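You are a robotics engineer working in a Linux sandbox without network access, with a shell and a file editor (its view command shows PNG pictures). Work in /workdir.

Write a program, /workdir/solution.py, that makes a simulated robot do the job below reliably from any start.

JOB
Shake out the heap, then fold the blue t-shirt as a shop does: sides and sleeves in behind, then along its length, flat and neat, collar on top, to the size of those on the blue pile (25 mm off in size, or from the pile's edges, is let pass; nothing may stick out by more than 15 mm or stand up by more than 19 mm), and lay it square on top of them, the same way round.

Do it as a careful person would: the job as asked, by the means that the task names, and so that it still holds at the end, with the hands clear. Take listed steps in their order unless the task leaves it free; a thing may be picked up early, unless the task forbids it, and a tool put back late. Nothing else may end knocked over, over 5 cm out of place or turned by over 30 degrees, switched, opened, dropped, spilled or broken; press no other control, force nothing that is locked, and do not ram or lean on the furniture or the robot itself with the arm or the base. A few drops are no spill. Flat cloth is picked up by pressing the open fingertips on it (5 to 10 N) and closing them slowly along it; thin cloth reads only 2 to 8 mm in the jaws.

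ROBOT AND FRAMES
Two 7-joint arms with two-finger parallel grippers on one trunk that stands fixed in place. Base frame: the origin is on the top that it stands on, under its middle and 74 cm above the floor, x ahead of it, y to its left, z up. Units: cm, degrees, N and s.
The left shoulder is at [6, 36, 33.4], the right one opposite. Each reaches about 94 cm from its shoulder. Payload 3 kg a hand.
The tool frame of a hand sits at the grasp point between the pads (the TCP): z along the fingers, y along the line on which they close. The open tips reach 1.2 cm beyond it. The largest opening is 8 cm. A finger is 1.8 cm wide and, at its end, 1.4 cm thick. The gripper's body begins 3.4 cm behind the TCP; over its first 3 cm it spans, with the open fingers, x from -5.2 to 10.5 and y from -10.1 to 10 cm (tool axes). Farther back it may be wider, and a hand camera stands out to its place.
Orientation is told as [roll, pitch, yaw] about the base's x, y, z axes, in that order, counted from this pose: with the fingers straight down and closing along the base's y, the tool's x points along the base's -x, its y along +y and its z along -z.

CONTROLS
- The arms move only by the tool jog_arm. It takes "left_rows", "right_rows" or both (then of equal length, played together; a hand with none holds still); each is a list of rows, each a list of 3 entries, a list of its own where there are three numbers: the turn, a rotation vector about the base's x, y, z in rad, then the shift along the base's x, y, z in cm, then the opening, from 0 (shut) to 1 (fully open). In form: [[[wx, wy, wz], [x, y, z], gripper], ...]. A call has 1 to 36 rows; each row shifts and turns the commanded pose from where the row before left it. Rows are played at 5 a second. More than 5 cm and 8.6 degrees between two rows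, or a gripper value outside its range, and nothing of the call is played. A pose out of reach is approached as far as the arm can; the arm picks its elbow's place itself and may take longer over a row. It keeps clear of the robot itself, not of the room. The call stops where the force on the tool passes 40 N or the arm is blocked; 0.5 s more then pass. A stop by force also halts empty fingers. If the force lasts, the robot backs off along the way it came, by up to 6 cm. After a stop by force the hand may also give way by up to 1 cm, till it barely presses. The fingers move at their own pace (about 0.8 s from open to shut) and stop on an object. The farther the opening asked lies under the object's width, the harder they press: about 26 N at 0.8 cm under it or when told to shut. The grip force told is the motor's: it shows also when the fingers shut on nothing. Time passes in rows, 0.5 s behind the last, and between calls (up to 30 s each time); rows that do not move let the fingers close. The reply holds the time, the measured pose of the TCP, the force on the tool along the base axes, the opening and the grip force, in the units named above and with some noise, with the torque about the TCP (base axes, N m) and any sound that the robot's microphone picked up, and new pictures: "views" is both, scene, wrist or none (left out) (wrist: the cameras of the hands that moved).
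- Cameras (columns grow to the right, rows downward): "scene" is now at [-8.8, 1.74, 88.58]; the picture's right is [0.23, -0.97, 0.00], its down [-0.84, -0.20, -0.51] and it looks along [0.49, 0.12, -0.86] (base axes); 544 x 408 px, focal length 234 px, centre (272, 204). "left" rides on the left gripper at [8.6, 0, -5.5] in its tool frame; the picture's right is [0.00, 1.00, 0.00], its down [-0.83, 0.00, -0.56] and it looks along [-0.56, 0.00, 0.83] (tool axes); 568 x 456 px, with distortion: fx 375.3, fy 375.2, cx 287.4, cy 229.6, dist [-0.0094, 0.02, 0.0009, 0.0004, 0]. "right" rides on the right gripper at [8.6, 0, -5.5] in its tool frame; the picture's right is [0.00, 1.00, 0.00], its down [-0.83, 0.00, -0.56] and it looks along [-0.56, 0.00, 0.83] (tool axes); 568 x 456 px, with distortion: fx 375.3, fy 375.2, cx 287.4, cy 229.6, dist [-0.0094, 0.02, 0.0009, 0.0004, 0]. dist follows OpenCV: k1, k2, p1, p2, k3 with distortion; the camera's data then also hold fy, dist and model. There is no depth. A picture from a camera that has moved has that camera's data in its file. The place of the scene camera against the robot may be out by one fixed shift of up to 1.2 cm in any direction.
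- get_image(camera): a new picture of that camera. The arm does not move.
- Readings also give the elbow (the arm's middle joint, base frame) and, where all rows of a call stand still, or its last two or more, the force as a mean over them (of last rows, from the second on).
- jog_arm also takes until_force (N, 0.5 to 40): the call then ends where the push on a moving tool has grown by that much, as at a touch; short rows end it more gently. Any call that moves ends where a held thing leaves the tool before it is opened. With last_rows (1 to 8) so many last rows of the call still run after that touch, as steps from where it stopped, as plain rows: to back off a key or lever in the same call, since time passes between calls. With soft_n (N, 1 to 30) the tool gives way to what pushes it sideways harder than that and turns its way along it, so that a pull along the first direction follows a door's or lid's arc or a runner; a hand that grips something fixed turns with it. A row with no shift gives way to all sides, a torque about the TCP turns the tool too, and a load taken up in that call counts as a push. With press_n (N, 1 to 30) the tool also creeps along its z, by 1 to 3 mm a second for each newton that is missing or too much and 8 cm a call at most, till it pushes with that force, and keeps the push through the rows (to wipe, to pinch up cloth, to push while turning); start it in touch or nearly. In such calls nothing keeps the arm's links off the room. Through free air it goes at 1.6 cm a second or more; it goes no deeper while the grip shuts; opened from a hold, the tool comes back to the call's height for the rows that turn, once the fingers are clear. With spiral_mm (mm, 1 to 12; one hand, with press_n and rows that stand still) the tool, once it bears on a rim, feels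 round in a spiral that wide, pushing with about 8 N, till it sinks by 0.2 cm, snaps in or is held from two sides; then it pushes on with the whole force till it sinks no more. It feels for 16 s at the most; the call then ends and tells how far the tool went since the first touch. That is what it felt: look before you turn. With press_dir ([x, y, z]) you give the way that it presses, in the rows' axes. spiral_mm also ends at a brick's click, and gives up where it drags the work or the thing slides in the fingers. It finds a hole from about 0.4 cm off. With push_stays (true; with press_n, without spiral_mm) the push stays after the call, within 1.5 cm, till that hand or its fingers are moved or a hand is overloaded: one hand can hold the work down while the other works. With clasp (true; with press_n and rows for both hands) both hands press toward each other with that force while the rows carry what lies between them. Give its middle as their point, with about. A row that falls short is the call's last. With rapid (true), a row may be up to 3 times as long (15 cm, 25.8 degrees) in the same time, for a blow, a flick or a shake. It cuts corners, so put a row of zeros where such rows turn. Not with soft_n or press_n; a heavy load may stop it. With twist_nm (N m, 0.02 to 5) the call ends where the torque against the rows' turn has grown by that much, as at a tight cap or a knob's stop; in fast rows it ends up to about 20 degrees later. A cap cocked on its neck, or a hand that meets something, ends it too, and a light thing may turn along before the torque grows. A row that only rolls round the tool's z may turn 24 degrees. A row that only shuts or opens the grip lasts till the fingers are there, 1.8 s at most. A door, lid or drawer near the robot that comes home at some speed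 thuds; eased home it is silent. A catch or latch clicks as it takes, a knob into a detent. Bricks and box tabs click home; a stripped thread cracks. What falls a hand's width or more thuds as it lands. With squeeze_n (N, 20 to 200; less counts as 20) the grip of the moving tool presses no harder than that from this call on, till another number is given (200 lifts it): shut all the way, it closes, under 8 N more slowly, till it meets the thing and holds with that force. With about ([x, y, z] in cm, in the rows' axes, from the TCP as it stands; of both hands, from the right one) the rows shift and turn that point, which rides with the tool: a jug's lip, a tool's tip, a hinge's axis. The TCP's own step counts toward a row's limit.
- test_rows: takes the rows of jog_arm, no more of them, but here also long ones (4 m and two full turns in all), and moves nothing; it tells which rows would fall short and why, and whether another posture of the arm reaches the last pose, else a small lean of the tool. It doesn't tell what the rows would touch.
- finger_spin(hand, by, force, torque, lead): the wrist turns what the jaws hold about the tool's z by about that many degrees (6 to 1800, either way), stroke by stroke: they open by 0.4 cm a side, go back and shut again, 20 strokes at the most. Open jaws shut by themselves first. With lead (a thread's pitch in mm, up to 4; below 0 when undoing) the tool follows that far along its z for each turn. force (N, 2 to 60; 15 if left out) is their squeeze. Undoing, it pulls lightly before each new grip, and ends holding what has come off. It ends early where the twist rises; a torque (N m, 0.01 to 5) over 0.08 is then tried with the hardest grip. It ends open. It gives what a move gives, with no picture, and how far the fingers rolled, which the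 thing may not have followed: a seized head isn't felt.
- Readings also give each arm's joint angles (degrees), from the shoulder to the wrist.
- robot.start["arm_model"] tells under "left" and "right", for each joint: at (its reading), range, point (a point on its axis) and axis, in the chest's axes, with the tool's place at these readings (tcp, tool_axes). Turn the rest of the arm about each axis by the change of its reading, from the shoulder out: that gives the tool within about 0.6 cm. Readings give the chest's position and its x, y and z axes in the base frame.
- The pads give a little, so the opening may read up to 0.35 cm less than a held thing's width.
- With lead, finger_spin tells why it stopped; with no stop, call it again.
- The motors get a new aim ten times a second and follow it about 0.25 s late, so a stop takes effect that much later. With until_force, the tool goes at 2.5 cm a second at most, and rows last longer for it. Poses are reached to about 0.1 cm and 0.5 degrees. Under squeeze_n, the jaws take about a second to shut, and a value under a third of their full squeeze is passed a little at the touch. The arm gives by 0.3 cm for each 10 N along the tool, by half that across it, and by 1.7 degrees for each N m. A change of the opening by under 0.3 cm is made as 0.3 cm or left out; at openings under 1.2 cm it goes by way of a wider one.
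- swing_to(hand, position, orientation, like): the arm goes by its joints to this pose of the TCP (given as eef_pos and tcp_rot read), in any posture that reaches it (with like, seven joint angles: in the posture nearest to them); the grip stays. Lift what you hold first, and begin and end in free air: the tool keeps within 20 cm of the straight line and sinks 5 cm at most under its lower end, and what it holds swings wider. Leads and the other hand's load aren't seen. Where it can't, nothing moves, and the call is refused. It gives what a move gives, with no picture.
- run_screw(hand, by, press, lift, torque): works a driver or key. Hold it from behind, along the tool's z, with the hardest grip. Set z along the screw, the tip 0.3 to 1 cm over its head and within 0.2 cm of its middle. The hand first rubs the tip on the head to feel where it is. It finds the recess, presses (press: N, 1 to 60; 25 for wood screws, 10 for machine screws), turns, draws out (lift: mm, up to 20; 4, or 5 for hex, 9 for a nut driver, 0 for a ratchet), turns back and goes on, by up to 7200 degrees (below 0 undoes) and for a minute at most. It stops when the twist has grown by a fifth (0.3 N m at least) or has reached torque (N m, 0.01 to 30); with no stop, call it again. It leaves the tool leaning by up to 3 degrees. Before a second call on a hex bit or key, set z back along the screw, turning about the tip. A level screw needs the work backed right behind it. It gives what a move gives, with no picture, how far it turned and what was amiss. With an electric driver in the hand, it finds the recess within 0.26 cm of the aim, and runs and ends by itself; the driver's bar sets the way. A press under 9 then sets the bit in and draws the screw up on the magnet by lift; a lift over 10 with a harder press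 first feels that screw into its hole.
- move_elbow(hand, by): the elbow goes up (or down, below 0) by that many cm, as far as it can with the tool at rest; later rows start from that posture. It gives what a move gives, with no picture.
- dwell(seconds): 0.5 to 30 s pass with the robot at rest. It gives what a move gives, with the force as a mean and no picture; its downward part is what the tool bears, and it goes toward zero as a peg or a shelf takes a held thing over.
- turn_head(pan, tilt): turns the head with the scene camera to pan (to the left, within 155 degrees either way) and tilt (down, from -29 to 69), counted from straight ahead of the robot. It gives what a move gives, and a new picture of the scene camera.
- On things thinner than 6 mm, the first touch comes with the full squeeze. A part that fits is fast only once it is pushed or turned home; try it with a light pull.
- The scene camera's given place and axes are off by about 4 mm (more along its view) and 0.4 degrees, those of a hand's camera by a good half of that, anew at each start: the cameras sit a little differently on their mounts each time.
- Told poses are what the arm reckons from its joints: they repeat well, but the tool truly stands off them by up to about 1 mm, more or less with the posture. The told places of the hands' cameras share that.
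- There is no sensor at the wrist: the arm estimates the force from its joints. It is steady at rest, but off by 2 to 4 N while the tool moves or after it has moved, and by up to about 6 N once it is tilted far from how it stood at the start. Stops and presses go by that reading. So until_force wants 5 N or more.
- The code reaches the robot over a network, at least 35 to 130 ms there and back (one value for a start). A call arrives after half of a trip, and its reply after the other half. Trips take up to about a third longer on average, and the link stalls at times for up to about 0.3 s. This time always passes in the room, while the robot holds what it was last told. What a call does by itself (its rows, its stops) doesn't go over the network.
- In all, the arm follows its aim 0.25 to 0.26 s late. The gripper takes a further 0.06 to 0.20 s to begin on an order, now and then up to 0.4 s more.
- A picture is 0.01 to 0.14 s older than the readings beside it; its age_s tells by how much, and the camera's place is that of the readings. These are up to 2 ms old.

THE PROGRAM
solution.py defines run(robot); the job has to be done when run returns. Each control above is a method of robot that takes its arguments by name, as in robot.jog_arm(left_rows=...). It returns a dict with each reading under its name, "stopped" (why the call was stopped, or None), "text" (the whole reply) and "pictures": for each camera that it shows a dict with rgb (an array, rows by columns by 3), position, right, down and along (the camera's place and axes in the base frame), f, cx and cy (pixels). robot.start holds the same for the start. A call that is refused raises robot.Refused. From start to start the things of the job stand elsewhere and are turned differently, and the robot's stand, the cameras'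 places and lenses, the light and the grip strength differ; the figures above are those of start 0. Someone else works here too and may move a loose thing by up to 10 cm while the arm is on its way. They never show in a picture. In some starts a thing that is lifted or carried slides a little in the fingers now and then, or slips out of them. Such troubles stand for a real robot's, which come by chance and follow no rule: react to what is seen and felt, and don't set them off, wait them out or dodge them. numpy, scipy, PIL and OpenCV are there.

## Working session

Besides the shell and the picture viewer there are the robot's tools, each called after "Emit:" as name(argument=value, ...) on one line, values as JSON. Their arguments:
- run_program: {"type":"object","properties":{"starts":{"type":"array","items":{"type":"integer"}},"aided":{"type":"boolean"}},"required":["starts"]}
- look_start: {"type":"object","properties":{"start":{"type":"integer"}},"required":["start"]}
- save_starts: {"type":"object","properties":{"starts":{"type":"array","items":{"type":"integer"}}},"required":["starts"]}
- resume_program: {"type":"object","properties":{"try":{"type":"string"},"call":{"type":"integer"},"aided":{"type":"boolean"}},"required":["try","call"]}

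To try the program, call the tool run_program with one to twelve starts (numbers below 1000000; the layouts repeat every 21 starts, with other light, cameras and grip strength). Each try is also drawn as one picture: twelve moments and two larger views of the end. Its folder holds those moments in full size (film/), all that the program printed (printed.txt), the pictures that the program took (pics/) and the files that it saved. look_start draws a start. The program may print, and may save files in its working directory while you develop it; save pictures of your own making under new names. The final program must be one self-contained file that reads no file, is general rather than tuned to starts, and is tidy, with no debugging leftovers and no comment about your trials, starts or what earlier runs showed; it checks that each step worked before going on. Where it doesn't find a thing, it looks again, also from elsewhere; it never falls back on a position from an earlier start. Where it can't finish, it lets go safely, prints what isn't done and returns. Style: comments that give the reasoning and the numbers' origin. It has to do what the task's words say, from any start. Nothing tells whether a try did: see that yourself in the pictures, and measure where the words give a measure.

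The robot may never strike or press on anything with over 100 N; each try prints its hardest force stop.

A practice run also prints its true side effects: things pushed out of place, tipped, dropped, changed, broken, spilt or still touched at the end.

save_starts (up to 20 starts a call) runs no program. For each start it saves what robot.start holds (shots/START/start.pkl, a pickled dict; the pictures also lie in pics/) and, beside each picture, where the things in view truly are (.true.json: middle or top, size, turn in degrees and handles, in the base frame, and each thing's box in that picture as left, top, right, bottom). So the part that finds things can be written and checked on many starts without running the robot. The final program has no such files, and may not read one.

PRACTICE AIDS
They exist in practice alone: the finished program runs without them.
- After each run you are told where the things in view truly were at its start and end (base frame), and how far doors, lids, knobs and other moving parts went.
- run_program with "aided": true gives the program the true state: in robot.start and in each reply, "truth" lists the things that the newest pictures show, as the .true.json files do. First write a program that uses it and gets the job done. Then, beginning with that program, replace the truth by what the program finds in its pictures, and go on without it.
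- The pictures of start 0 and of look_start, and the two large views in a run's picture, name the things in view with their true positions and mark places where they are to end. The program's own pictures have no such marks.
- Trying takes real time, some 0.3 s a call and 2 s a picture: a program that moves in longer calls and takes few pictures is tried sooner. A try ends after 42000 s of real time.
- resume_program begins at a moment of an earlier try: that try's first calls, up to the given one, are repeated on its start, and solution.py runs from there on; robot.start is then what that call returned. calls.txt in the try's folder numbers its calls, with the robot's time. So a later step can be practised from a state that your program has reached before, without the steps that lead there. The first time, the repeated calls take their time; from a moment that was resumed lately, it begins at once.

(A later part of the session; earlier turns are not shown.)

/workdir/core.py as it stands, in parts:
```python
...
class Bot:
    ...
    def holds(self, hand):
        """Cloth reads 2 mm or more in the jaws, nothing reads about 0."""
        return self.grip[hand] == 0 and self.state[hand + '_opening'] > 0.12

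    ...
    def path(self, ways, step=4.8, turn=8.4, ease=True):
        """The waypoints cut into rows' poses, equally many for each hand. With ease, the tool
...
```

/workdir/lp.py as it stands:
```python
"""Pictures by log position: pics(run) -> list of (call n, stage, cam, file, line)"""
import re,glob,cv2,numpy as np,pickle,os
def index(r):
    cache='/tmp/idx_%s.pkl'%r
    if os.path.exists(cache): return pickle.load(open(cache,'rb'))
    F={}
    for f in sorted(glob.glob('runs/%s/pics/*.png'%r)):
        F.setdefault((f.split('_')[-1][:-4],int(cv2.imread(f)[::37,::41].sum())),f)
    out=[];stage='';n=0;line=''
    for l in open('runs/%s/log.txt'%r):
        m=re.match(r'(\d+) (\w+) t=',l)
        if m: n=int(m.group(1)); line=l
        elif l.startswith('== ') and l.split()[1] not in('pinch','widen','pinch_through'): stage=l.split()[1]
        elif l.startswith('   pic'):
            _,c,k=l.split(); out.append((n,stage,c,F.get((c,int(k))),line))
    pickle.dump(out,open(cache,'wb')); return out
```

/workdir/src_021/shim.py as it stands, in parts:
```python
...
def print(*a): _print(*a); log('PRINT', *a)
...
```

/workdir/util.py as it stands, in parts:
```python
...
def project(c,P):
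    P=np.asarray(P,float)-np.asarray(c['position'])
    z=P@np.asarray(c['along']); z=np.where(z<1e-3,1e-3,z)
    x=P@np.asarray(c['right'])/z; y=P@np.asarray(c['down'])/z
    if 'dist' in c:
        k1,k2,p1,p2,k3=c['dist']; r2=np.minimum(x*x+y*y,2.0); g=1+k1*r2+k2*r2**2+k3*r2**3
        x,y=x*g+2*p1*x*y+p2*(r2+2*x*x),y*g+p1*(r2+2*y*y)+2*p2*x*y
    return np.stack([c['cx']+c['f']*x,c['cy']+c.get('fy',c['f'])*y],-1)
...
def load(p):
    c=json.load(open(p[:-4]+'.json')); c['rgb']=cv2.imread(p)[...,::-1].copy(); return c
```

View /tmp/m.png

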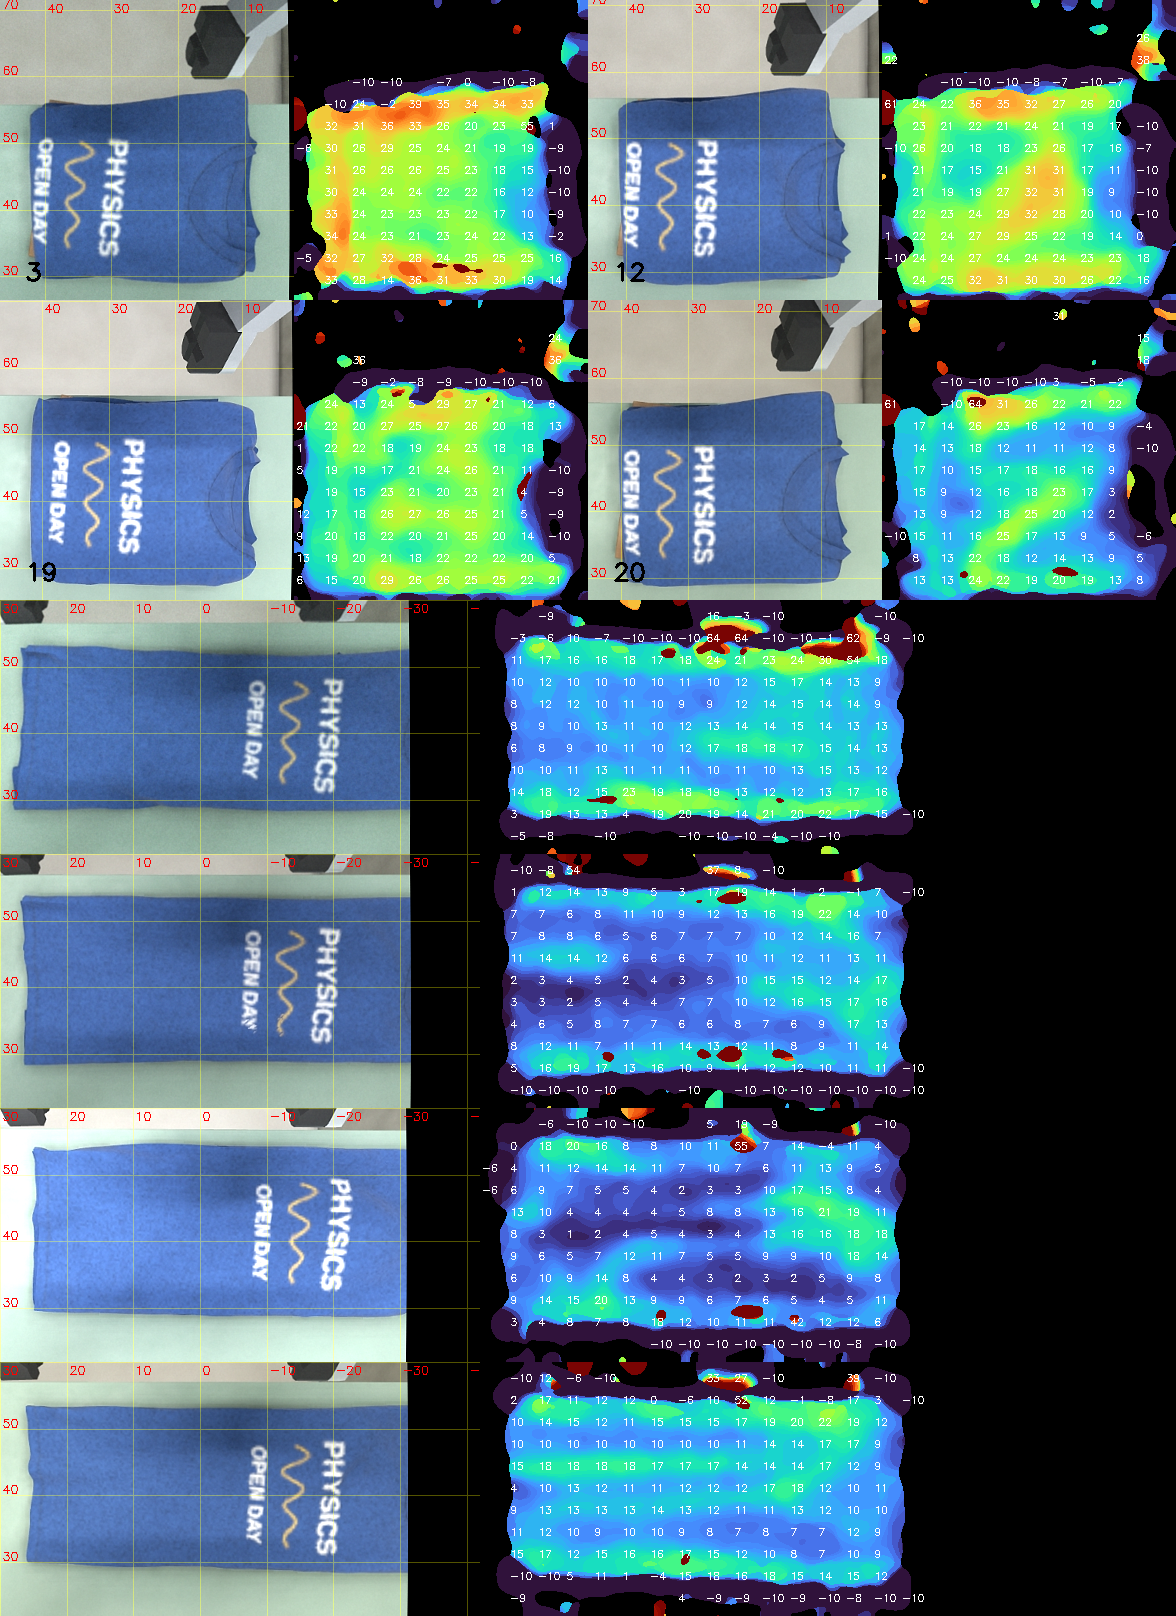

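```bash
cd /workdir; grep -E "^--> see_pile" runs/021_start{3,12,14,19,20}/log.txt | awk -F: '{a[$1]=a[$1] "\n" $2} END{for(k in a) print k a[k]}' | sed 's/np.float64//g' | cut -c1-200 | head -50; python3 - <<'EOF'
import json,glob
f=sorted(glob.glob('/workdir/shots/0/pics/*.true.json'))
for x in f[:1]:
    for t in json.load(open(x)): print(t)
EOF
```

```text
runs/021_start12/log.txt
--> see_pile None (Rect(32.1 62.6 a=5.4 35.4x27.5), [('folde', 31.5, 62.6, 96.0), ('folde', 31.2, 61.6, 94.0)])
--> see_pile None (Rect(31.5 66.8 a=16.9 35.4x27.5), [('folde', 30.9, 66.8, 108.0), ('folde', 30.9, 66.4, 105.0)])
--> see_pile None (Rect(38.7 55.7 a=49.0 35.4x27.5), [('folde', 38.3, 55.5, 140.0), ('folde', 39.1, 55.6, 137.0)])
--> see_pile None (Rect(43.6 51.2 a=59.8 35.4x27.5), [('folde', 43.2, 51.1, 150.0), ('folde', 44.2, 51.0, 148.0)])
--> see_pile None (Rect(41.8 22.7 a=90.2 35.4x27.5), [('folde', 41.5, 22.5, -179.0), ('folde', 41.9, 21.9, 179.0)])
--> see_pile None (Rect(43.7 44.2 a=59.8 35.4x27.5), [('folde', 43.3, 43.9, 151.0), ('folde', 44.3, 43.7, 148.0)])
runs/021_start20/log.txt
--> see_pile None (Rect(33.5 61.7 a=-2.7 35.5x27.7), [('folde', 32.9, 61.6, 88.0), ('folde', 32.4, 61.6, 85.0)])
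--> see_pile None (Rect(33.9 66.1 a=7.7 35.5x27.7), [('folde', 33.4, 66.0, 99.0), ('folde', 33.1, 64.7, 96.0)])
--> see_pile None (Rect(42.8 52.4 a=52.3 35.5x27.7), [('folde', 42.4, 52.0, 144.0), ('folde', 43.3, 52.0, 141.0)])
--> see_pile None (Rect(45.5 49.8 a=58.5 35.5x27.7), [('folde', 45.2, 49.7, 149.0), ('folde', 46.2, 49.6, 147.0)])
--> see_pile None (Rect(42.7 22.0 a=92.1 35.5x27.7), [('folde', 42.4, 21.6, -178.0), ('folde', 43.0, 21.2, 180.0)])
--> see_pile None (Rect(45.8 43.2 a=68.7 35.5x27.7), [('folde', 45.5, 42.8, 159.0), ('folde', 46.6, 42.5, 156.0)])
--> see_pile None (Rect(37.2 51.7 a=31.4 35.5x27.7), [('folde', 36.8, 51.6, 122.0), ('folde', 37.1, 51.9, 119.0)])
--> see_pile None (Rect(37.0 39.7 a=2.6 35.5x27.7), [('folde', 36.5, 39.8, 93.0), ('folde', 36.1, 39.1, 91.0)])
--> see_pile None (Rect(34.0 61.9 a=-2.9 35.5x27.7), [('folde', 33.6, 61.9, 87.0), ('folde', 33.1, 62.0, 84.0)])
runs/021_start14/log.txt
--> see_pile None (Rect(36.2 50.3 a=0.5 35.0x27.3), [('folde', 35.9, 50.4, 91.0), ('folde', 35.3, 50.0, 88.0)])
--> see_pile None (Rect(34.2 64.4 a=33.3 35.0x27.3), [('folde', 34.0, 64.3, 124.0), ('folde', 34.3, 64.6, 121.0)])
--> see_pile None (Rect(44.3 51.2 a=57.3 35.0x27.3), [('folde', 44.0, 51.2, 148.0), ('folde', 45.0, 51.1, 145.0)])
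--> see_pile None (Rect(41.5 22.5 a=90.0 35.0x27.3), [('folde', 41.6, 22.4, -180.0), ('folde', 42.0, 21.9, 178.0)])
runs/021_start3/log.txt
--> see_pile None (Rect(35.4 51.7 a=1.8 35.3x27.7), [('folde', 35.3, 51.8, 92.0), ('folde', 34.7, 51.3, 89.0)])
--> see_pile None (Rect(33.2 65.7 a=34.3 35.3x27.7), [('folde', 33.1, 65.5, 124.0), ('folde', 33.5, 65.8, 122.0)])
--> see_pile None (Rect(46.2 50.4 a=65.0 35.3x27.7), [('folde', 46.3, 50.2, 155.0), ('folde', 47.4, 50.0, 153.0)])
--> see_pile None (Rect(42.4 23.8 a=91.0 35.3x27.7), [('folde', 42.8, 23.7, -179.0), ('folde', 43.2, 23.1, 178.0)])
runs/021_start19/log.txt
--> see_pile None (Rect(31.9 59.0 a=5.9 35.2x27.4), [('folde', 31.4, 58.8, 97.0), ('folde', 31.1, 57.8, 94.0)])
--> see_pile None (Rect(31.7 63.8 a=17.6 35.2x27.4), [('folde', 31.2, 63.4, 108.0), ('folde', 31.2, 63.1, 105.0)])
--> see_pile None (Rect(40.6 55.0 a=49.6 35.2x27.4), [('folde', 40.2, 54.6, 140.0), ('folde', 41.0, 54.6, 137.0)])
--> see_pile None (Rect(45.7 51.0 a=60.8 35.2x27.4), [('folde', 45.4, 50.6, 152.0), ('folde', 46.4, 50.5, 149.0)])
--> see_pile None (Rect(41.2 23.3 a=87.9 35.2x27.4), [('folde', 41.0, 22.8, 178.0), ('folde', 41.1, 22.3, 176.0)])
time_s
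things
```

```bash
cd /workdir; for s in 3 14 6 12 13 19 20; do echo == $s; sed -n '/== fold_length/,/== see_packet/p' runs/021_start$s/log.txt | grep -E "^[0-9]+ jog|--> pinch" | sed -e 's/ E \[[^]]*\]//g' -e 's/jog_arm t=[0-9.]* //' | cut -c1-200 | sed -n '3,30p' | grep -B0 -A1 -E "pinch " | grep -v "^--$" | cut -c1-190; done
```

```text
== 3
--> pinch None l [30.1 -6.   1.6] 0.52 4.2 r [49.7 -6.1  2. ] 0.7 11.1
48 real=25 L [30.08, -5.98, 2.17] [0, 5, 179] 0.52 F [-1.6, -0.7, -3.2] R [49.45, -6.17, 2.34] [0, -20, 179] 0.67 F [0.4, 2.0, 0.5] 
--> pinch None l [30.9 -6.   1.8] 0.78 6.4
52 real=55 L [30.81, -5.94, 2.29] [0, 5, 179] 0.74 F [0.5, -1.9, -0.6] R [49.46, -6.17, 2.34] [0, -20, 179] 0.67 F [-0.3, 1.1, 0.1] 
== 14
--> pinch None l [30.6 -6.3  1.8] 0.6 10.7 r [50.1 -6.   1.9] 0.55 10.2
47 real=27 L [30.64, -6.12, 2.2] [0, 5, 180] 0.49 F [2.4, 0.8, 1.0] R [50.01, -6.14, 2.29] [0, -20, -180] 0.54 F [-1.4, 0.6, 0.7] 
--> pinch None l [31.4 -6.2  1.8] 0.84 8.1
51 real=57 L [31.27, -6.1, 2.23] [0, 5, -180] 0.82 F [0.5, -0.7, 0.6] R [50.01, -6.14, 2.3] [0, -20, -180] 0.54 F [-1.3, 0.4, 1.0] 
== 6
--> pinch None l [29.4 -6.1  1.7] 0.8 6.8 r [51.5 -6.3  1.7] 0.38 5.7
53 real=35 L [29.39, -6.08, 2.17] [0, 5, 179] 0.76 F [0.5, 1.1, -0.3] R [51.46, -6.42, 2.26] [0, -20, 180] 0.38 F [-0.6, -0.3, 2.2] 
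--> pinch None r [50.8 -6.3  1.8] 0.49 4.2
57 real=26 L [29.38, -6.08, 2.17] [0, 5, 179] 0.76 F [0.6, 1.4, -0.4] R [50.68, -6.3, 2.36] [0, -20, 180] 0.49 F [-1.4, -0.2, 1.9] 
--> pinch None r [50.1 -6.2  1.8] 0.76 8.5
61 real=48 L [29.39, -6.08, 2.17] [0, 5, 179] 0.76 F [0.6, 1.8, -0.4] R [50.06, -6.34, 2.35] [0, -20, 180] 0.68 F [-2.9, -0.3, 1.0] 
== 12
--> pinch None l [30.4 -6.2  1.8] 0.71 10.6 r [51.7 -6.   1.9] 0.64 8.1
45 real=63 L [30.37, -6.03, 2.19] [0, 5, -180] 0.71 F [0.2, -0.9, -1.2] R [51.55, -6.08, 2.38] [0, -20, -180] 0.64 F [-0.7, -0.4, 0.9] 
== 13
--> pinch None l [30.4 -6.8  1.8] 0.58 8.9 r [52.1 -7.1  1.7] 0.58 5.4
52 real=50 L [30.38, -6.65, 2.18] [0, 5, 179] 0.58 F [-0.8, 1.6, 0.7] R [52.11, -7.19, 2.36] [0, -20, 178] 0.58 F [-1.7, -1.9, -2.0] 
== 19
--> pinch None l [30.4 -5.6  1.7] 0.7 9.3 r [52.4 -5.7  1.8] 0.59 2.4
44 real=41 L [30.4, -5.47, 2.23] [0, 5, 179] 0.7 F [0.2, -0.5, -0.1] R [52.25, -5.73, 2.35] [0, -20, 180] 0.59 F [-0.5, -1.0, -1.4] 
== 20
--> pinch None l [30.7 -7.   1.8] 0.68 10.7 r [51.1 -7.2  1.9] 0.65 7.6
44 real=35 L [30.64, -6.93, 2.19] [0, 5, 179] 0.65 F [1.8, 1.0, -0.2] R [51.01, -7.17, 2.4] [0, -20, 180] 0.65 F [-1.1, 0.8, 0.0] 
```

```bash
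cd /workdir; cat shots/0/pics/000_scene.true.json | head -c 1800; echo; for s in 3 12 14 19 20; do sed -n '/== check_stack/,$p' runs/021_start$s/log.txt | grep -m1 truth; done; ls runs/021_start20/pics | tail -5
```

```text
{"time_s": 0.0, "things": [{"name": "blue t-shirt", "centre": [43.8, 10.8, 4.4], "corners": [[50.8, 19.9, 0.3], [29.2, 17.4, 0.7], [36.6, -0.1, 1.0], [51.3, 4.5, 6.1]], "top_z": 14.4, "own_corners": [[42.9, 20.2, 0.4], [45.6, 9.8, 0.2], [31.2, 18.9, 1.2], [49.7, 17.7, 0.1]], "lies_open": 0.12, "neck": [40.6, -0.1, 0.5], "box": [253, 171, 305, 227]}]}
   truth [[43.8, 11.3, 5.6], [36.0, 8.1, 5.8], [51.7, 22.9, 5.7], [39.0, 16.1, 5.7]] [41.4, 10.4, 5.5] 0.26 8.4 [[54.6, 42.2, 7.0], [31.1, 41.5, 6.9], [30.7, 8.7, 6.0], [58.1, 11.4, 6.9]] [43.8, 26.3, 5.8]
   truth [[46.2, 10.2, 5.5], [37.7, 7.2, 5.9], [46.5, 17.6, 5.8], [38.5, 16.1, 6.4]] [40.5, 8.5, 5.5] 0.27 8.1 [[54.4, 41.2, 6.6], [29.5, 40.0, 7.1], [31.1, 7.0, 6.1], [57.1, 9.9, 6.4]] [42.6, 24.7, 5.9]
   truth [[40.7, 10.0, 6.1], [32.4, 7.3, 5.7], [48.2, 20.6, 5.6], [34.9, 15.5, 6.0]] [40.0, 8.9, 6.3] 0.26 8.2 [[30.1, 40.1, 6.8], [28.4, 8.1, 4.9], [54.9, 8.5, 6.8], [53.6, 40.1, 6.8]] [41.8, 24.7, 5.9]
   truth [[43.7, 13.5, 5.6], [36.8, 10.6, 5.4], [47.1, 19.8, 5.6], [36.2, 18.0, 6.3]] [38.3, 8.6, 4.9] 0.28 8.3 [[55.4, 40.3, 6.5], [28.2, 40.9, 6.1], [30.2, 6.8, 4.9], [53.9, 8.6, 6.1]] [41.3, 25.2, 6.0]
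   truth [[46.7, 9.5, 5.2], [40.5, 7.0, 5.5], [44.1, 14.0, 5.2], [39.0, 15.1, 6.2]] [41.4, 6.7, 5.6] 0.27 8.5 [[54.9, 39.4, 6.1], [29.0, 38.4, 5.6], [29.3, 7.7, 6.2], [57.4, 9.0, 7.5]] [42.8, 23.4, 5.9]
168_right.png
169_left.json
169_left.png
170_left.json
170_left.png
```

```bash
cd /workdir; cat tr.py; python3 tr.py 021 fold_line,see_strip,see_packet,check_stack 3 14 19 17 12 20 6 13
```

```text
"""truth at the end of stages"""
import re,sys,numpy as np
np.set_printoptions(precision=1,suppress=True,linewidth=220)
def events(r):
    t=None; out=[]
    for l in open('runs/%s/log.txt'%r):
        if l.startswith('   truth'):
            m=re.match(r'   truth (\[\[.*?\]\]) (\[.*?\]) (\S+) (\S+)(?: (\[\[.*?\]\]) (\[.*?\]))?',l); t=dict(own=np.array(eval(m[1])),neck=np.array(eval(m[2])),top=float(m[4]),box=np.array(eval(m[5])) if m[5] else None)
        elif l.startswith('--> '): out.append((l.split()[1],t,l.strip()))
    return out
if __name__=='__main__':
  for st in sys.argv[2].split(','):
    print(st)
    for s in sys.argv[3:]:
        for n,t,l in events('%s_start%s'%(sys.argv[1],s)):
            if n==st: print('%2s'%s,*[' %5.1f %5.1f %3.1f |'%tuple(p) for p in [*t['own'],t['neck']]],t['top']); break
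fold_line
 3   53.3  25.6 0.2 |   26.2  23.7 0.1 |   18.4 -20.4 0.1 |   59.2 -29.8 -1.8 |   24.6 -28.4 0.3 | 7.6
14   54.9  25.9 0.7 |   31.7  21.5 0.2 |   12.6 -19.0 0.1 |   58.9 -24.1 -2.8 |   24.9 -27.6 0.7 | 7.7
19   53.7  24.5 0.2 |   26.8  19.1 0.1 |   11.5 -19.3 0.1 |   58.5 -26.9 -2.0 |   25.5 -27.2 0.8 | 8.3
17   54.4  24.2 0.2 |   32.1  19.5 0.2 |   12.0 -17.9 0.1 |   58.4 -27.3 -1.1 |   26.2 -29.0 1.6 | 8.2
12   52.8  17.7 0.2 |   34.2  20.5 0.1 |   10.3 -17.9 0.1 |   57.6 -31.2 -1.0 |   25.3 -27.5 2.8 | 8.3
20   52.5  20.6 0.2 |   29.9  20.9 0.1 |   18.5 -15.8 0.1 |   57.7 -30.0 -0.6 |   24.4 -27.9 0.9 | 6.6
 6   57.9  14.9 0.1 |   24.0  15.2 0.2 |   18.0 -19.1 0.1 |   58.3 -32.1 -1.9 |   27.1 -29.9 1.9 | 7.8
13   57.9  19.5 0.2 |   23.2  16.9 0.2 |   12.6 -17.2 0.6 |   58.0 -32.9 -2.0 |   25.0 -32.3 1.6 | 7.7
see_strip
 3   38.6  25.4 0.2 |   33.8  28.6 0.2 |   51.3 -23.9 0.1 |   32.1 -30.4 0.5 |   39.4 -38.7 0.2 | 2.8
14   39.2  25.8 0.2 |   32.0  27.9 0.2 |   49.6 -23.5 0.1 |   31.7 -29.5 0.6 |   40.7 -38.6 0.2 | 3.1
19   44.3  23.7 0.2 |   37.8  24.6 0.2 |   44.5 -23.0 0.1 |   36.8 -26.8 1.2 |   38.4 -38.6 0.2 | 3.2
12   44.0  25.3 1.0 |   35.2  27.0 0.2 |   50.5 -23.2 0.1 |   35.1 -28.3 1.4 |   38.7 -38.6 0.2 | 2.5
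20   43.7  24.5 1.0 |   38.8  25.6 0.3 |   50.0 -25.1 0.1 |   34.2 -29.9 0.5 |   39.1 -39.7 0.2 | 2.5
 6   46.2  26.8 0.2 |   39.1  25.7 0.1 |   48.1 -25.7 0.1 |   34.0 -25.8 1.2 |   40.5 -37.8 0.2 | 3.6
13   47.5  26.7 0.2 |   41.2  23.5 0.1 |   47.3 -28.0 0.6 |   33.6 -26.6 1.1 |   41.6 -38.2 0.2 | 2.9
see_packet
 3   37.2 -20.8 0.2 |   31.3 -17.2 0.2 |   47.8 -21.1 3.4 |   32.0 -25.9 1.8 |   35.4 -32.5 0.2 | 5.0
14   37.6 -18.3 0.1 |   31.0 -16.5 0.1 |   46.1 -21.7 2.3 |   31.6 -26.0 1.6 |   37.5 -33.8 0.2 | 4.5
19   43.7 -18.8 0.2 |   38.3 -18.0 0.1 |   47.7 -22.2 1.8 |   36.0 -24.5 2.1 |   38.9 -35.3 0.2 | 4.5
12   45.7 -16.9 0.9 |   37.0 -14.4 0.1 |   45.5 -25.2 1.1 |   35.6 -26.0 1.1 |   39.5 -35.1 0.2 | 4.5
20   44.3 -18.6 0.6 |   39.2 -17.0 0.2 |   43.1 -25.0 0.6 |   35.6 -26.7 0.9 |   39.8 -36.1 0.2 | 4.6
 6   51.9 -22.8 0.1 |   41.1 -19.3 0.1 |   44.0 -24.9 0.8 |   36.9 -21.7 3.2 |   45.1 -31.9 0.2 | 5.6
13   47.1 -16.2 0.1 |   41.1 -19.3 0.1 |   46.2 -25.5 2.0 |   35.3 -24.8 2.8 |   41.0 -34.9 0.2 | 4.4
check_stack
12   46.2  10.2 5.5 |   37.7   7.2 5.9 |   46.5  17.6 5.8 |   38.6  16.1 6.4 |   40.5   8.5 5.5 | 8.1
20   46.7   9.5 5.2 |   40.5   7.0 5.5 |   44.1  14.0 5.2 |   39.0  15.1 6.2 |   41.4   6.7 5.6 | 8.4
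```

```bash
cd /workdir; for s in 0 1 9; do echo "=== $s"; grep -n -B7 "PRINT Taking" runs/021_start$s/log.txt | grep -E "jog_arm|PRINT|truth|==" | sed -e 's/ E \[[^]]*\]//g' -e 's/\] [0-9.]* [0-9.]* \[\[.*//' | cut -c1-330; done; grep -c "Taking hold" runs/0{17,18,19,20,21}_start*/log.txt | grep -v ":0"
```

```text
=== 0
51-13 jog_arm t=45.5 real=97 L [46.93, 24.98, 59.94] [-13, -20, -88] 0.52 F [-0.1, 1.0, 0.1] R [47.01, -25.12, 60.03] [12, -20, 88] 0.75 F [0.6, 1.5, -2.3] 
53-   truth [[46.7, 25.3, 59.1], [45.8, 3.4, 22.5], [45.8, -23.1, 60.8], [46.9, 8.9, 7.9]] [39.7, -18.8, 27.9
54-== widen 77.0
55-14 jog_arm t=51.4 real=173 L [46.95, 38.51, 59.95] [-13, -20, -88] 0.0 F [0.8, -1.3, 0.8] R [47.0, -38.62, 60.04] [12, -20, 88] 0.75 F [1.4, 1.1, -3.0] stopped in row 27 (left hand): the held thing left the tool; the commanded pose is now the measured one
57-   truth [[44.0, -28.0, 1.4], [42.3, -54.4, 14.9], [45.8, -36.6, 60.8], [45.9, -52.8, 0.3]] [38.1, -43.1, 28.0
58:PRINT Taking hold again: the left hand has no cloth
114-28 jog_arm t=105.0 real=66 L [47.0, 25.08, 60.03] [-12, -20, -88] 0.35 F [-1.2, 1.0, 0.3] R [46.88, -25.15, 59.82] [12, -20, 88] 0.49 F [0.6, 1.3, -2.5] 
116-   truth [[47.1, 26.6, 60.1], [42.7, -9.8, 47.8], [43.6, -29.7, 17.8], [44.9, -20.1, 34.1]] [45.2, -24.7, 55.1
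117-== widen 77.0
118-29 jog_arm t=110.8 real=121 L [47.02, 38.54, 60.07] [-12, -20, -88] 0.35 F [-0.1, 0.7, 0.5] R [46.88, -38.6, 59.77] [12, -20, 88] 0.0 F [-0.5, 2.0, -1.4] stopped in row 27 (right hand): the held thing left the tool; the commanded pose is now the measured one
120-   truth [[47.1, 40.1, 60.1], [39.3, 54.0, 22.9], [48.8, 19.8, 0.2], [39.8, 51.0, 9.9]] [47.4, 18.2, 2.3
121:PRINT Taking hold again: the right hand has no cloth
=== 1
125-31 jog_arm t=104.6 real=22 L [47.02, 24.35, 59.99] [-12, -20, -87] 0.0 F [0.7, 1.6, 0.2] R [47.01, -30.33, 70.11] [9, -21, 89] 0.36 F [-0.2, -1.4, -1.6] 
127-   truth [[52.6, -16.8, 20.2], [51.8, -19.5, 0.2], [38.7, -32.4, 2.1], [47.1, -31.1, 70.5]] [47.4, -35.7, 32.6
128-32 jog_arm t=108.3 real=70 L [47.06, 24.18, 59.98] [-12, -20, -87] 0.0 F [-2.1, 1.9, 2.1] R [47.09, -30.3, 70.12] [8, -21, 89] 0.36 F [0.4, -0.4, -0.2] 
130-   truth [[54.7, -31.5, 19.7], [53.7, -24.5, 0.2], [39.6, -35.9, 3.0], [47.1, -31.1, 70.5]] [48.6, -36.3, 32.8
131:PRINT Taking hold again: the left hand has no cloth
=== 9
84-21 jog_arm t=78.3 real=82 L [46.9, 19.57, 60.06] [-12, -20, -88] 0.69 F [-0.2, -0.8, 0.5] R [47.06, -19.66, 59.74] [12, -19, 88] 0.4 F [-1.5, -0.3, -0.5] 
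86-   truth [[47.0, 21.4, 60.5], [47.1, -19.6, 59.8], [52.8, -14.4, 4.8], [46.9, 19.3, 59.0]] [47.0, 13.7, 25.7
87-== widen 77.0
88-22 jog_arm t=80.8 real=61 L [47.0, 24.49, 60.03] [-12, -20, -88] 0.69 F [-2.0, -1.7, -1.8] R [47.0, -24.59, 59.83] [12, -20, 88] 0.08 F [-1.6, 0.9, 0.5] stopped in row 10 (right hand): the held thing left the tool; the commanded pose is now the measured one
90-   truth [[47.1, 26.3, 60.5], [43.3, 11.0, 28.5], [48.1, 10.6, 0.1], [47.0, 24.2, 59.0]] [49.6, 31.1, 26.3
91:PRINT Taking hold again: the right hand has no cloth
147-36 jog_arm t=135.4 real=66 L [47.06, 24.62, 59.97] [-12, -20, -88] 0.32 F [-1.7, -0.3, -1.1] R [46.99, -24.63, 59.98] [13, -20, 88] 0.4 F [-0.3, -0.6, -1.3] 
149-   truth [[42.7, 21.2, 15.8], [46.9, 23.3, 59.3], [46.9, -23.1, 59.2], [57.9, -11.1, -7.1]] [44.1, -22.9, 24.0
150-== widen 77.0
151-37 jog_arm t=138.9 real=80 L [47.01, 30.6, 59.94] [-12, -20, -88] 0.0 F [0.1, -0.9, 1.0] R [47.04, -30.52, 59.96] [12, -20, 88] 0.4 F [-2.0, -1.4, 0.3] stopped in row 14 (left hand): the force on the tool changed by as much as was asked; the commanded pose now lies on the row's line, as far along as the tool got
153-   truth [[46.1, -14.5, 0.4], [57.9, -33.0, 9.9], [46.9, -29.0, 59.2], [50.0, -31.2, 0.1]] [45.2, -37.5, 25.2
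154:PRINT Taking hold again: the left hand has no cloth
runs/017_start5/log.txt:1
runs/017_start6/log.txt:1
runs/018_start1/log.txt:1
runs/018_start3/log.txt:1
runs/018_start8/log.txt:4
runs/020_start18/log.txt:8
runs/020_start9/log.txt:2
runs/021_start0/log.txt:2
runs/021_start1/log.txt:1
runs/021_start9/log.txt:2
```

```bash
cd /workdir; cat t/allholds.py; cat t/hl.py | head -40
```

```text
import sys,re,glob,os,pickle; sys.path.insert(0,'/workdir'); sys.path.insert(0,'/workdir/t'); os.chdir('/workdir')
import numpy as np
from util import load
from lp import index
from see import Fake,hanging_outline,Failed
out=[]
for d in sorted(glob.glob('runs/0[12]*')):
    r=d[5:]
    if r<'017': continue
    L=open(d+'/log.txt').read()
    H=[]
    if os.path.exists(d+'/holds.pkl'): H=pickle.load(open(d+'/holds.pkl','rb'))
    elif '   pic' in L:
        I={x[0]:x[3] for x in index(r) if x[2]=='scene'}
        for l in L.split('\n'):
            m=re.match(r'(\d+) (\w+) t=([\d.]+) real=(\d+) L (\[.*?\]) .* R (\[.*?\]) ',l)
            if m: last=(int(m[1]),eval(m[5]),eval(m[6]))
            if l.startswith('   truth'): T=np.array(re.findall(r'-?\d+\.\d+',l)[:15],float).reshape(5,3)
            if l.startswith('--> hold_up') and I.get(last[0]): H.append(dict(n=last[0],L=last[1],R=last[2],T=T,line=l,f=I[last[0]]))
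    for h in H:
        b=Fake({'pictures':{'scene':load(h['f'])},'left_eef_pos':h['L'],'right_eef_pos':h['R']})
        try: h['depth'],h['ink']=hanging_outline(b)
        except Failed: continue
        h['run']=r; out.append(h)
pickle.dump(out,open('/tmp/holds.pkl','wb')); print(len(out))
from see import *
import os; os.chdir('/workdir')
for s,k in [('0','040'),('3','041'),('4','041'),('5','041'),('8','040'),('11','040')]:
    b=Fake({'pictures':{'scene':load('runs/017_start%s/pics/%s_scene.png'%(s,k))},'left_eef_pos':[48.2,24.95,51.95],'right_eef_pos':[48.2,-38.95,51.95]})
    top,d,ink=hanging_outline(b); print(s,d[[0,2,4,6,8,10,15,20,30,40,50,60,70,80,90,95,100]].astype(int),ink.round(3))
```

```bash
cd /workdir; python3 t/allholds.py; cat > t/hv.py <<'EOF'
import sys,pickle,re; sys.path.insert(0,'/workdir')
import numpy as np,cv2
from util import load
import core
H=pickle.load(open('/tmp/holds.pkl','rb'))
def label(h):
    d=[np.linalg.norm(h['T'][:4]-np.array(h[k]),axis=1) for k in 'LR']
    return tuple(int(x.argmin()) if x.min()<6.5 else -1 for x in d)
def rect(h):
    c=load(h['f']); L,R=np.array(h['L']),np.array(h['R'])
    Y,Z=np.meshgrid(np.arange(45,-45,-0.4),np.arange(76,-4,-0.4)); P=np.stack([0*Y+47,Y,Z],-1)
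    from util import project
    uv=project(c,P).astype(np.float32); im=cv2.remap(c['rgb'][...,::-1],uv[...,0],uv[...,1],cv2.INTER_LINEAR)
    im=np.clip(255*(im/255.)**0.65,0,255).astype(np.uint8)
    for k,p in enumerate(h['T']): cv2.putText(im,'0123n'[k],(int((45-p[1])/0.4)-4,int((76-p[2])/0.4)+4),0,0.45,(0,255,255) if p[0]<47 else (0,0,255),1)
    cv2.putText(im,'%s %s'%(h['run'].replace('_start','/'),label(h)),(2,12),0,0.42,(0,0,255),1)
    cv2.putText(im,re.search(r"\('([^']*)",h['line'])[1]+' %.0f'%(L[1]-R[1]),(2,195),0,0.45,(0,0,160),1)
    return im
def show(S,n=6):
    ims=[rect(h) for h in S]; ims+=[ims[0]*0]*(-len(ims)%n)
    cv2.imwrite('/tmp/m.png',np.vstack([np.hstack(ims[i:i+n]) for i in range(0,len(ims),n)]))
if __name__=='__main__':
    from collections import Counter
    print(Counter((label(h),re.search(r"\('([^']*)",h['line'])[1]) for h in H))
    show([h for h in H if eval(sys.argv[1])])
EOF
python3 t/hv.py "h['run']>='021' and not (label(h)==(0,3))"
```

```text
277
Counter({((0, 2), 'diagonal'): 52, ((0, 3), 'side, front'): 32, ((-1, -1), 'other'): 12, ((3, 2), 'sleeves'): 12, ((0, 3), 'side'): 11, ((1, -1), 'diagonal'): 9, ((3, 1), 'other'): 8, ((2, 0), 'sleeve left'): 7, ((0, 2), 'sleeves'): 6, ((3, 2), 'other'): 6, ((1, 3), 'diagonal'): 6, ((1, -1), 'other'): 5, ((2, 3), 'sleeves'): 5, ((2, 0), 'other'): 4, ((0, -1), 'other'): 4, ((2, -1), 'diagonal'): 3, ((1, 2), 'side'): 3, ((3, 1), 'sleeves'): 3, ((3, 0), 'other'): 3, ((0, 2), 'sleeve left'): 3, ((1, 2), 'other'): 3, ((3, -1), 'other'): 3, ((-1, 0), 'diagonal'): 3, ((0, 2), 'other'): 3, ((2, -1), 'other'): 3, ((0, 3), 'other'): 3, ((2, 3), 'other'): 3, ((2, 0), 'diagonal'): 3, ((1, 2), 'side, back'): 3, ((-1, -1), 'diagonal'): 3, ((0, 2), 'mirrored'): 3, ((2, 0), 'mirrored'): 3, ((1, 3), 'sleeve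 left'): 2, ((3, 2), 'sleeve left'): 2, ((-1, 0), 'other'): 2, ((2, 3), 'sleeve left'): 2, ((1, 0), 'other'): 2, ((3, 1), 'sleeve left'): 2, ((-1, 1), 'other'): 2, ((0, -1), 'sleeve left'): 2, ((-1, 1), 'sleeve left'): 2, ((1, 3), 'other'): 2, ((2, 1), 'sleeve left'): 2, ((0, -1), 'diagonal'): 2, ((-1, 3), 'other'): 2, ((3, 2), 'diagonal'): 2, ((2, -1), 'side'): 1, ((3, 0), 'sleeve left'): 1, ((2, 1), 'side'): 1, ((-1, 2), 'other'): 1, ((0, 1), 'side'): 1, ((-1, 2), 'sleeve left'): 1, ((1, -1), 'sleeve left'): 1, ((0, 1), 'other'): 1, ((2, 1), 'other'): 1, ((-1, -1), 'side, front'): 1, ((-1, 2), 'sleeves'): 1, ((-1, 2), 'diagonal'): 1, ((-1, 3), 'sleeves'): 1, ((-1, 3), 'diagonal'): 1, ((3, -1), 'mirrored'): 1, ((3, 1), 'mirrored'): 1, ((1, 3), 'mirrored'): 1, ((0, -1), 'mirrored'): 1, ((2, 3), 'mirrored'): 1})
```

View /tmp/m.png

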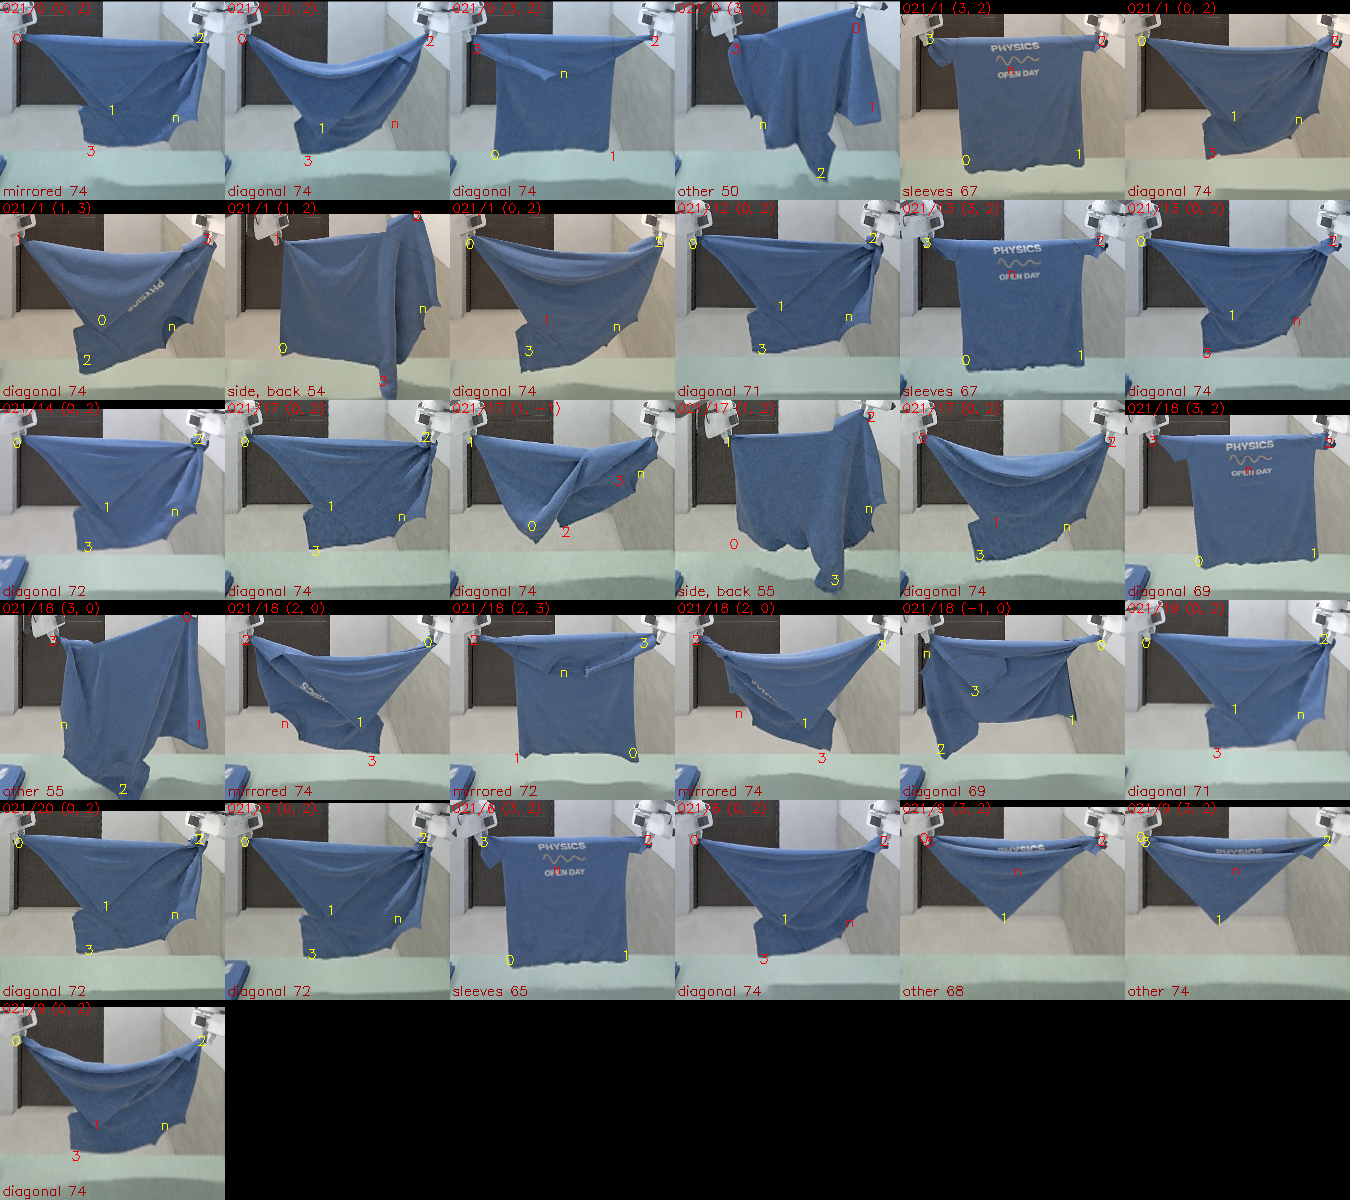

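```bash
cd /workdir; cat > t/cls.py <<'EOF'
import sys; sys.path.insert(0,'/workdir/t')
from hv import *
np.set_printoptions(precision=0,suppress=True,linewidth=200)
K={(0,2):'diagonal',(1,3):'diagonal',(2,0):'mirrored',(3,1):'mirrored',(3,2):'sleeves',(2,3):'sleeves',(0,3):'side',(1,2):'side',(3,0):'mside',(2,1):'mside'}
for h in H: h['k']=K.get(label(h),'other'); h['span']=h['L'][1]-h['R'][1]; h['p']=np.median(h['depth'][1:].reshape(10,10),axis=1)
if __name__=='__main__':
  for k in ('diagonal','mirrored','sleeves','side','mside','other'):
    S=[h for h in H if h['k']==k and h['run']>='018']
    P=np.array([h['p'] for h in S]); print(k,len(S)); 
    for q in (10,50,90): print('   ',q,np.percentile(P,q,axis=0),np.percentile([h['span'] for h in S],q).round())
  for h in H:
    if h['k'] in('sleeves','mirrored') and h['run']>='018': print(h['k'],h['run'],h['p'],round(h['span']),h['depth'].max(),round(h['ink'],3))
EOF
python3 t/cls.py; for s in 3 14 19 17 12 20 6 13; do echo $s $(sed -n '/== fold_line/,/== see_strip/p' runs/021_start$s/log.txt | grep -B3 -A2 -- "--> widen" | grep jog_arm | sed -E 's/.* L (\[[^]]*\]).* F (\[[^]]*\]) E.* R (\[[^]]*\]).* F (\[[^]]*\]) E.*/\2 \4 |/') $(sed -n '/== fold_line/,/== see_strip/p' runs/021_start$s/log.txt | grep -B3 -m1 "== widen" | grep jog_arm | sed -E 's/.* L (\[[^]]*\]).* F (\[[^]]*\]) E.* R (\[[^]]*\]).* F (\[[^]]*\]) E.*/before \1 \2 \4/'); done
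```

```text
diagonal 44
    10 [ 1.  8. 16. 40. 42. 40. 38. 34. 19.  4.] 72.0
    50 [ 3. 10. 19. 44. 43. 42. 41. 39. 33. 25.] 74.0
    90 [ 5. 14. 26. 46. 46. 45. 44. 42. 35. 32.] 74.0
mirrored 4
    10 [ 2. 13. 26. 36. 40. 41. 43. 25. 14.  5.] 74.0
    50 [ 7. 26. 33. 40. 42. 43. 44. 28. 15.  6.] 74.0
    90 [10. 28. 34. 40. 42. 44. 45. 37. 18. 10.] 74.0
sleeves 18
    10 [ 2.  7. 31. 40. 40. 37. 36. 25.  6.  3.] 64.0
    50 [ 5. 11. 48. 49. 49. 49. 48. 48. 47.  5.] 69.0
    90 [10. 40. 52. 51. 51. 51. 50. 49. 49. 18.] 73.0
side 36
    10 [ 1. 36. 38. 40. 42. 43. 44. 53. 48. 43.] 53.0
    50 [17. 40. 42. 43. 45. 46. 49. 63. 53. 50.] 55.0
    90 [43. 44. 46. 48. 50. 50. 61. 68. 67. 55.] 55.0
mside 2
    10 [ 3. 33. 42. 47. 48. 52. 60. 49. 39. 43.] 51.0
    50 [11. 41. 48. 53. 56. 59. 63. 54. 42. 46.] 53.0
    90 [19. 49. 55. 59. 63. 67. 66. 59. 46. 49.] 54.0
other 26
    10 [ 2. 13. 17. 19. 20. 24. 25. 23. 18.  7.] 60.0
    50 [ 8. 24. 34. 35. 36. 38. 36. 33. 29. 16.] 67.0
    90 [33. 45. 45. 45. 47. 47. 54. 55. 51. 46.] 74.0
sleeves 018_start1 [ 4.  9. 49. 52. 51. 51. 50. 49. 48.  4.] 69 52.5 0.038
sleeves 018_start1 [ 5. 46. 44. 46. 46. 47. 46. 47. 10.  5.] 69 47.5 0.0
sleeves 018_start6 [ 4.  9. 50. 49. 50. 50. 48. 48. 49.  6.] 71 50.5 0.037
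sleeves 018_start8 [ 6. 25. 48. 52. 52. 52. 54. 55. 54. 53.] 55 55.5 0.027
sleeves 018_start9 [ 6. 19. 50. 50. 50. 50. 48. 48. 48.  5.] 64 51.0 0.039
mirrored 018_start9 [ 9. 26. 33. 40. 42. 44. 45. 40. 20. 12.] 74 48.0 0.0
sleeves 020_start18 [ 4. 10. 47. 51. 49. 49. 48. 48. 47.  4.] 68 51.0 0.032
mirrored 020_start18 [10. 28. 34. 40. 42. 42. 44. 28. 15.  6.] 74 45.5 0.004
sleeves 020_start18 [ 1.  4. 47. 46. 46. 46. 46. 46. 47.  5.] 70 47.5 0.0
sleeves 020_start6 [11. 38. 52. 51. 50. 49. 48. 49. 49.  6.] 64 53.0 0.035
sleeves 020_start9 [ 4.  8. 49. 48. 48. 48. 48. 47. 47.  4.] 69 49.0 0.039
sleeves 020_start9 [ 6.  9. 50. 49. 49. 49. 49. 49. 13.  5.] 70 51.0 0.0
sleeves 021_start0 [ 5. 45. 44. 44. 44. 42. 43. 30.  3.  0.] 74 46.0 0.0
sleeves 021_start1 [10. 13. 52. 51. 52. 51. 50. 48. 50.  4.] 67 52.5 0.034
sleeves 021_start13 [ 5.  9. 52. 51. 51. 51. 50. 49. 49.  6.] 67 52.0 0.038
sleeves 021_start18 [ 2.  8. 34. 50. 48. 48. 48. 48. 48. 46.] 69 51.0 0.03
mirrored 021_start18 [ 5. 28. 32. 40. 42. 43. 44. 24. 15.  7.] 74 44.5 0.012
sleeves 021_start18 [ 0.  3. 37. 44. 44. 44. 44. 44. 47.  4.] 72 48.5 0.0
mirrored 021_start18 [ 1.  8. 24. 35. 38. 40. 42. 28. 14.  5.] 74 43.5 0.006
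sleeves 021_start6 [10. 30. 50. 49. 48. 48. 48. 48. 48.  5.] 65 50.5 0.035
sleeves 021_start9 [ 7. 15. 20. 26. 30. 25. 19. 12.  6.  4.] 68 31.5 0.024
sleeves 021_start9 [ 8. 16. 24. 30. 30. 23. 17. 10.  6.  2.] 74 32.5 0.016
3 [-0.6, -3.6, -1.7] [0.7, 1.4, 0.3] | [-2.4, -2.3, -0.4] [-0.2, 0.9, 0.8] | before [48.07, 19.32, 52.04] [-0.8, -0.8, -3.6] [0.3, 1.4, -0.2]
14 [0.9, -4.0, -0.8] [0.1, 1.6, -0.3] | [0.8, -1.5, -0.3] [-3.8, -0.4, 0.8] |
19 [1.0, -7.2, -0.6] [0.3, 5.1, -0.9] | [-0.2, -5.0, 0.5] [-0.1, 1.9, 0.0] |
17 [-1.2, -3.6, -0.1] [-2.4, 3.8, 0.2] | [-1.9, -4.1, -0.2] [-3.3, 4.0, -0.1] | [-1.1, -0.4, -0.2] [-2.5, 2.9, 0.5] | [-0.5, -4.7, -1.9] [-3.8, 7.3, 2.0] | [-1.0, 1.0, -0.4] [-4.6, 3.4, 0.4] | [-0.7, -3.3, 0.1] [-1.9, 3.8, 0.9] | [-1.0, 0.5, -0.6] [-2.6, 2.4, 0.8] | before [48.12, 19.22, 51.92] [-1.5, 0.1, 0.7] [-1.9, 1.9, 0.8]
12 [-0.4, -3.1, -2.4] [0.4, 3.6, -0.8] | [-0.3, -0.3, -0.4] [-2.1, 1.7, 0.9] |
20 [3.7, -2.6, -1.0] [-0.4, 1.9, -0.4] | [2.0, 0.0, -1.6] [-2.5, 0.2, 0.3] | before [48.02, 19.16, 52.06] [2.3, -0.1, -1.8] [-0.7, 1.2, -2.4]
6 [-0.6, -1.2, -1.0] [0.1, 3.0, -1.8] | [-2.1, -1.5, -1.4] [-0.8, 1.2, 0.5] | before [47.94, 18.36, 52.12] [0.4, 0.0, -0.7] [-0.2, 1.1, -0.4]
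13 [0.0, -2.3, -0.7] [-0.8, 1.3, -1.5] | [-0.3, 1.3, -0.7] [-2.5, -1.0, 0.2] |
```

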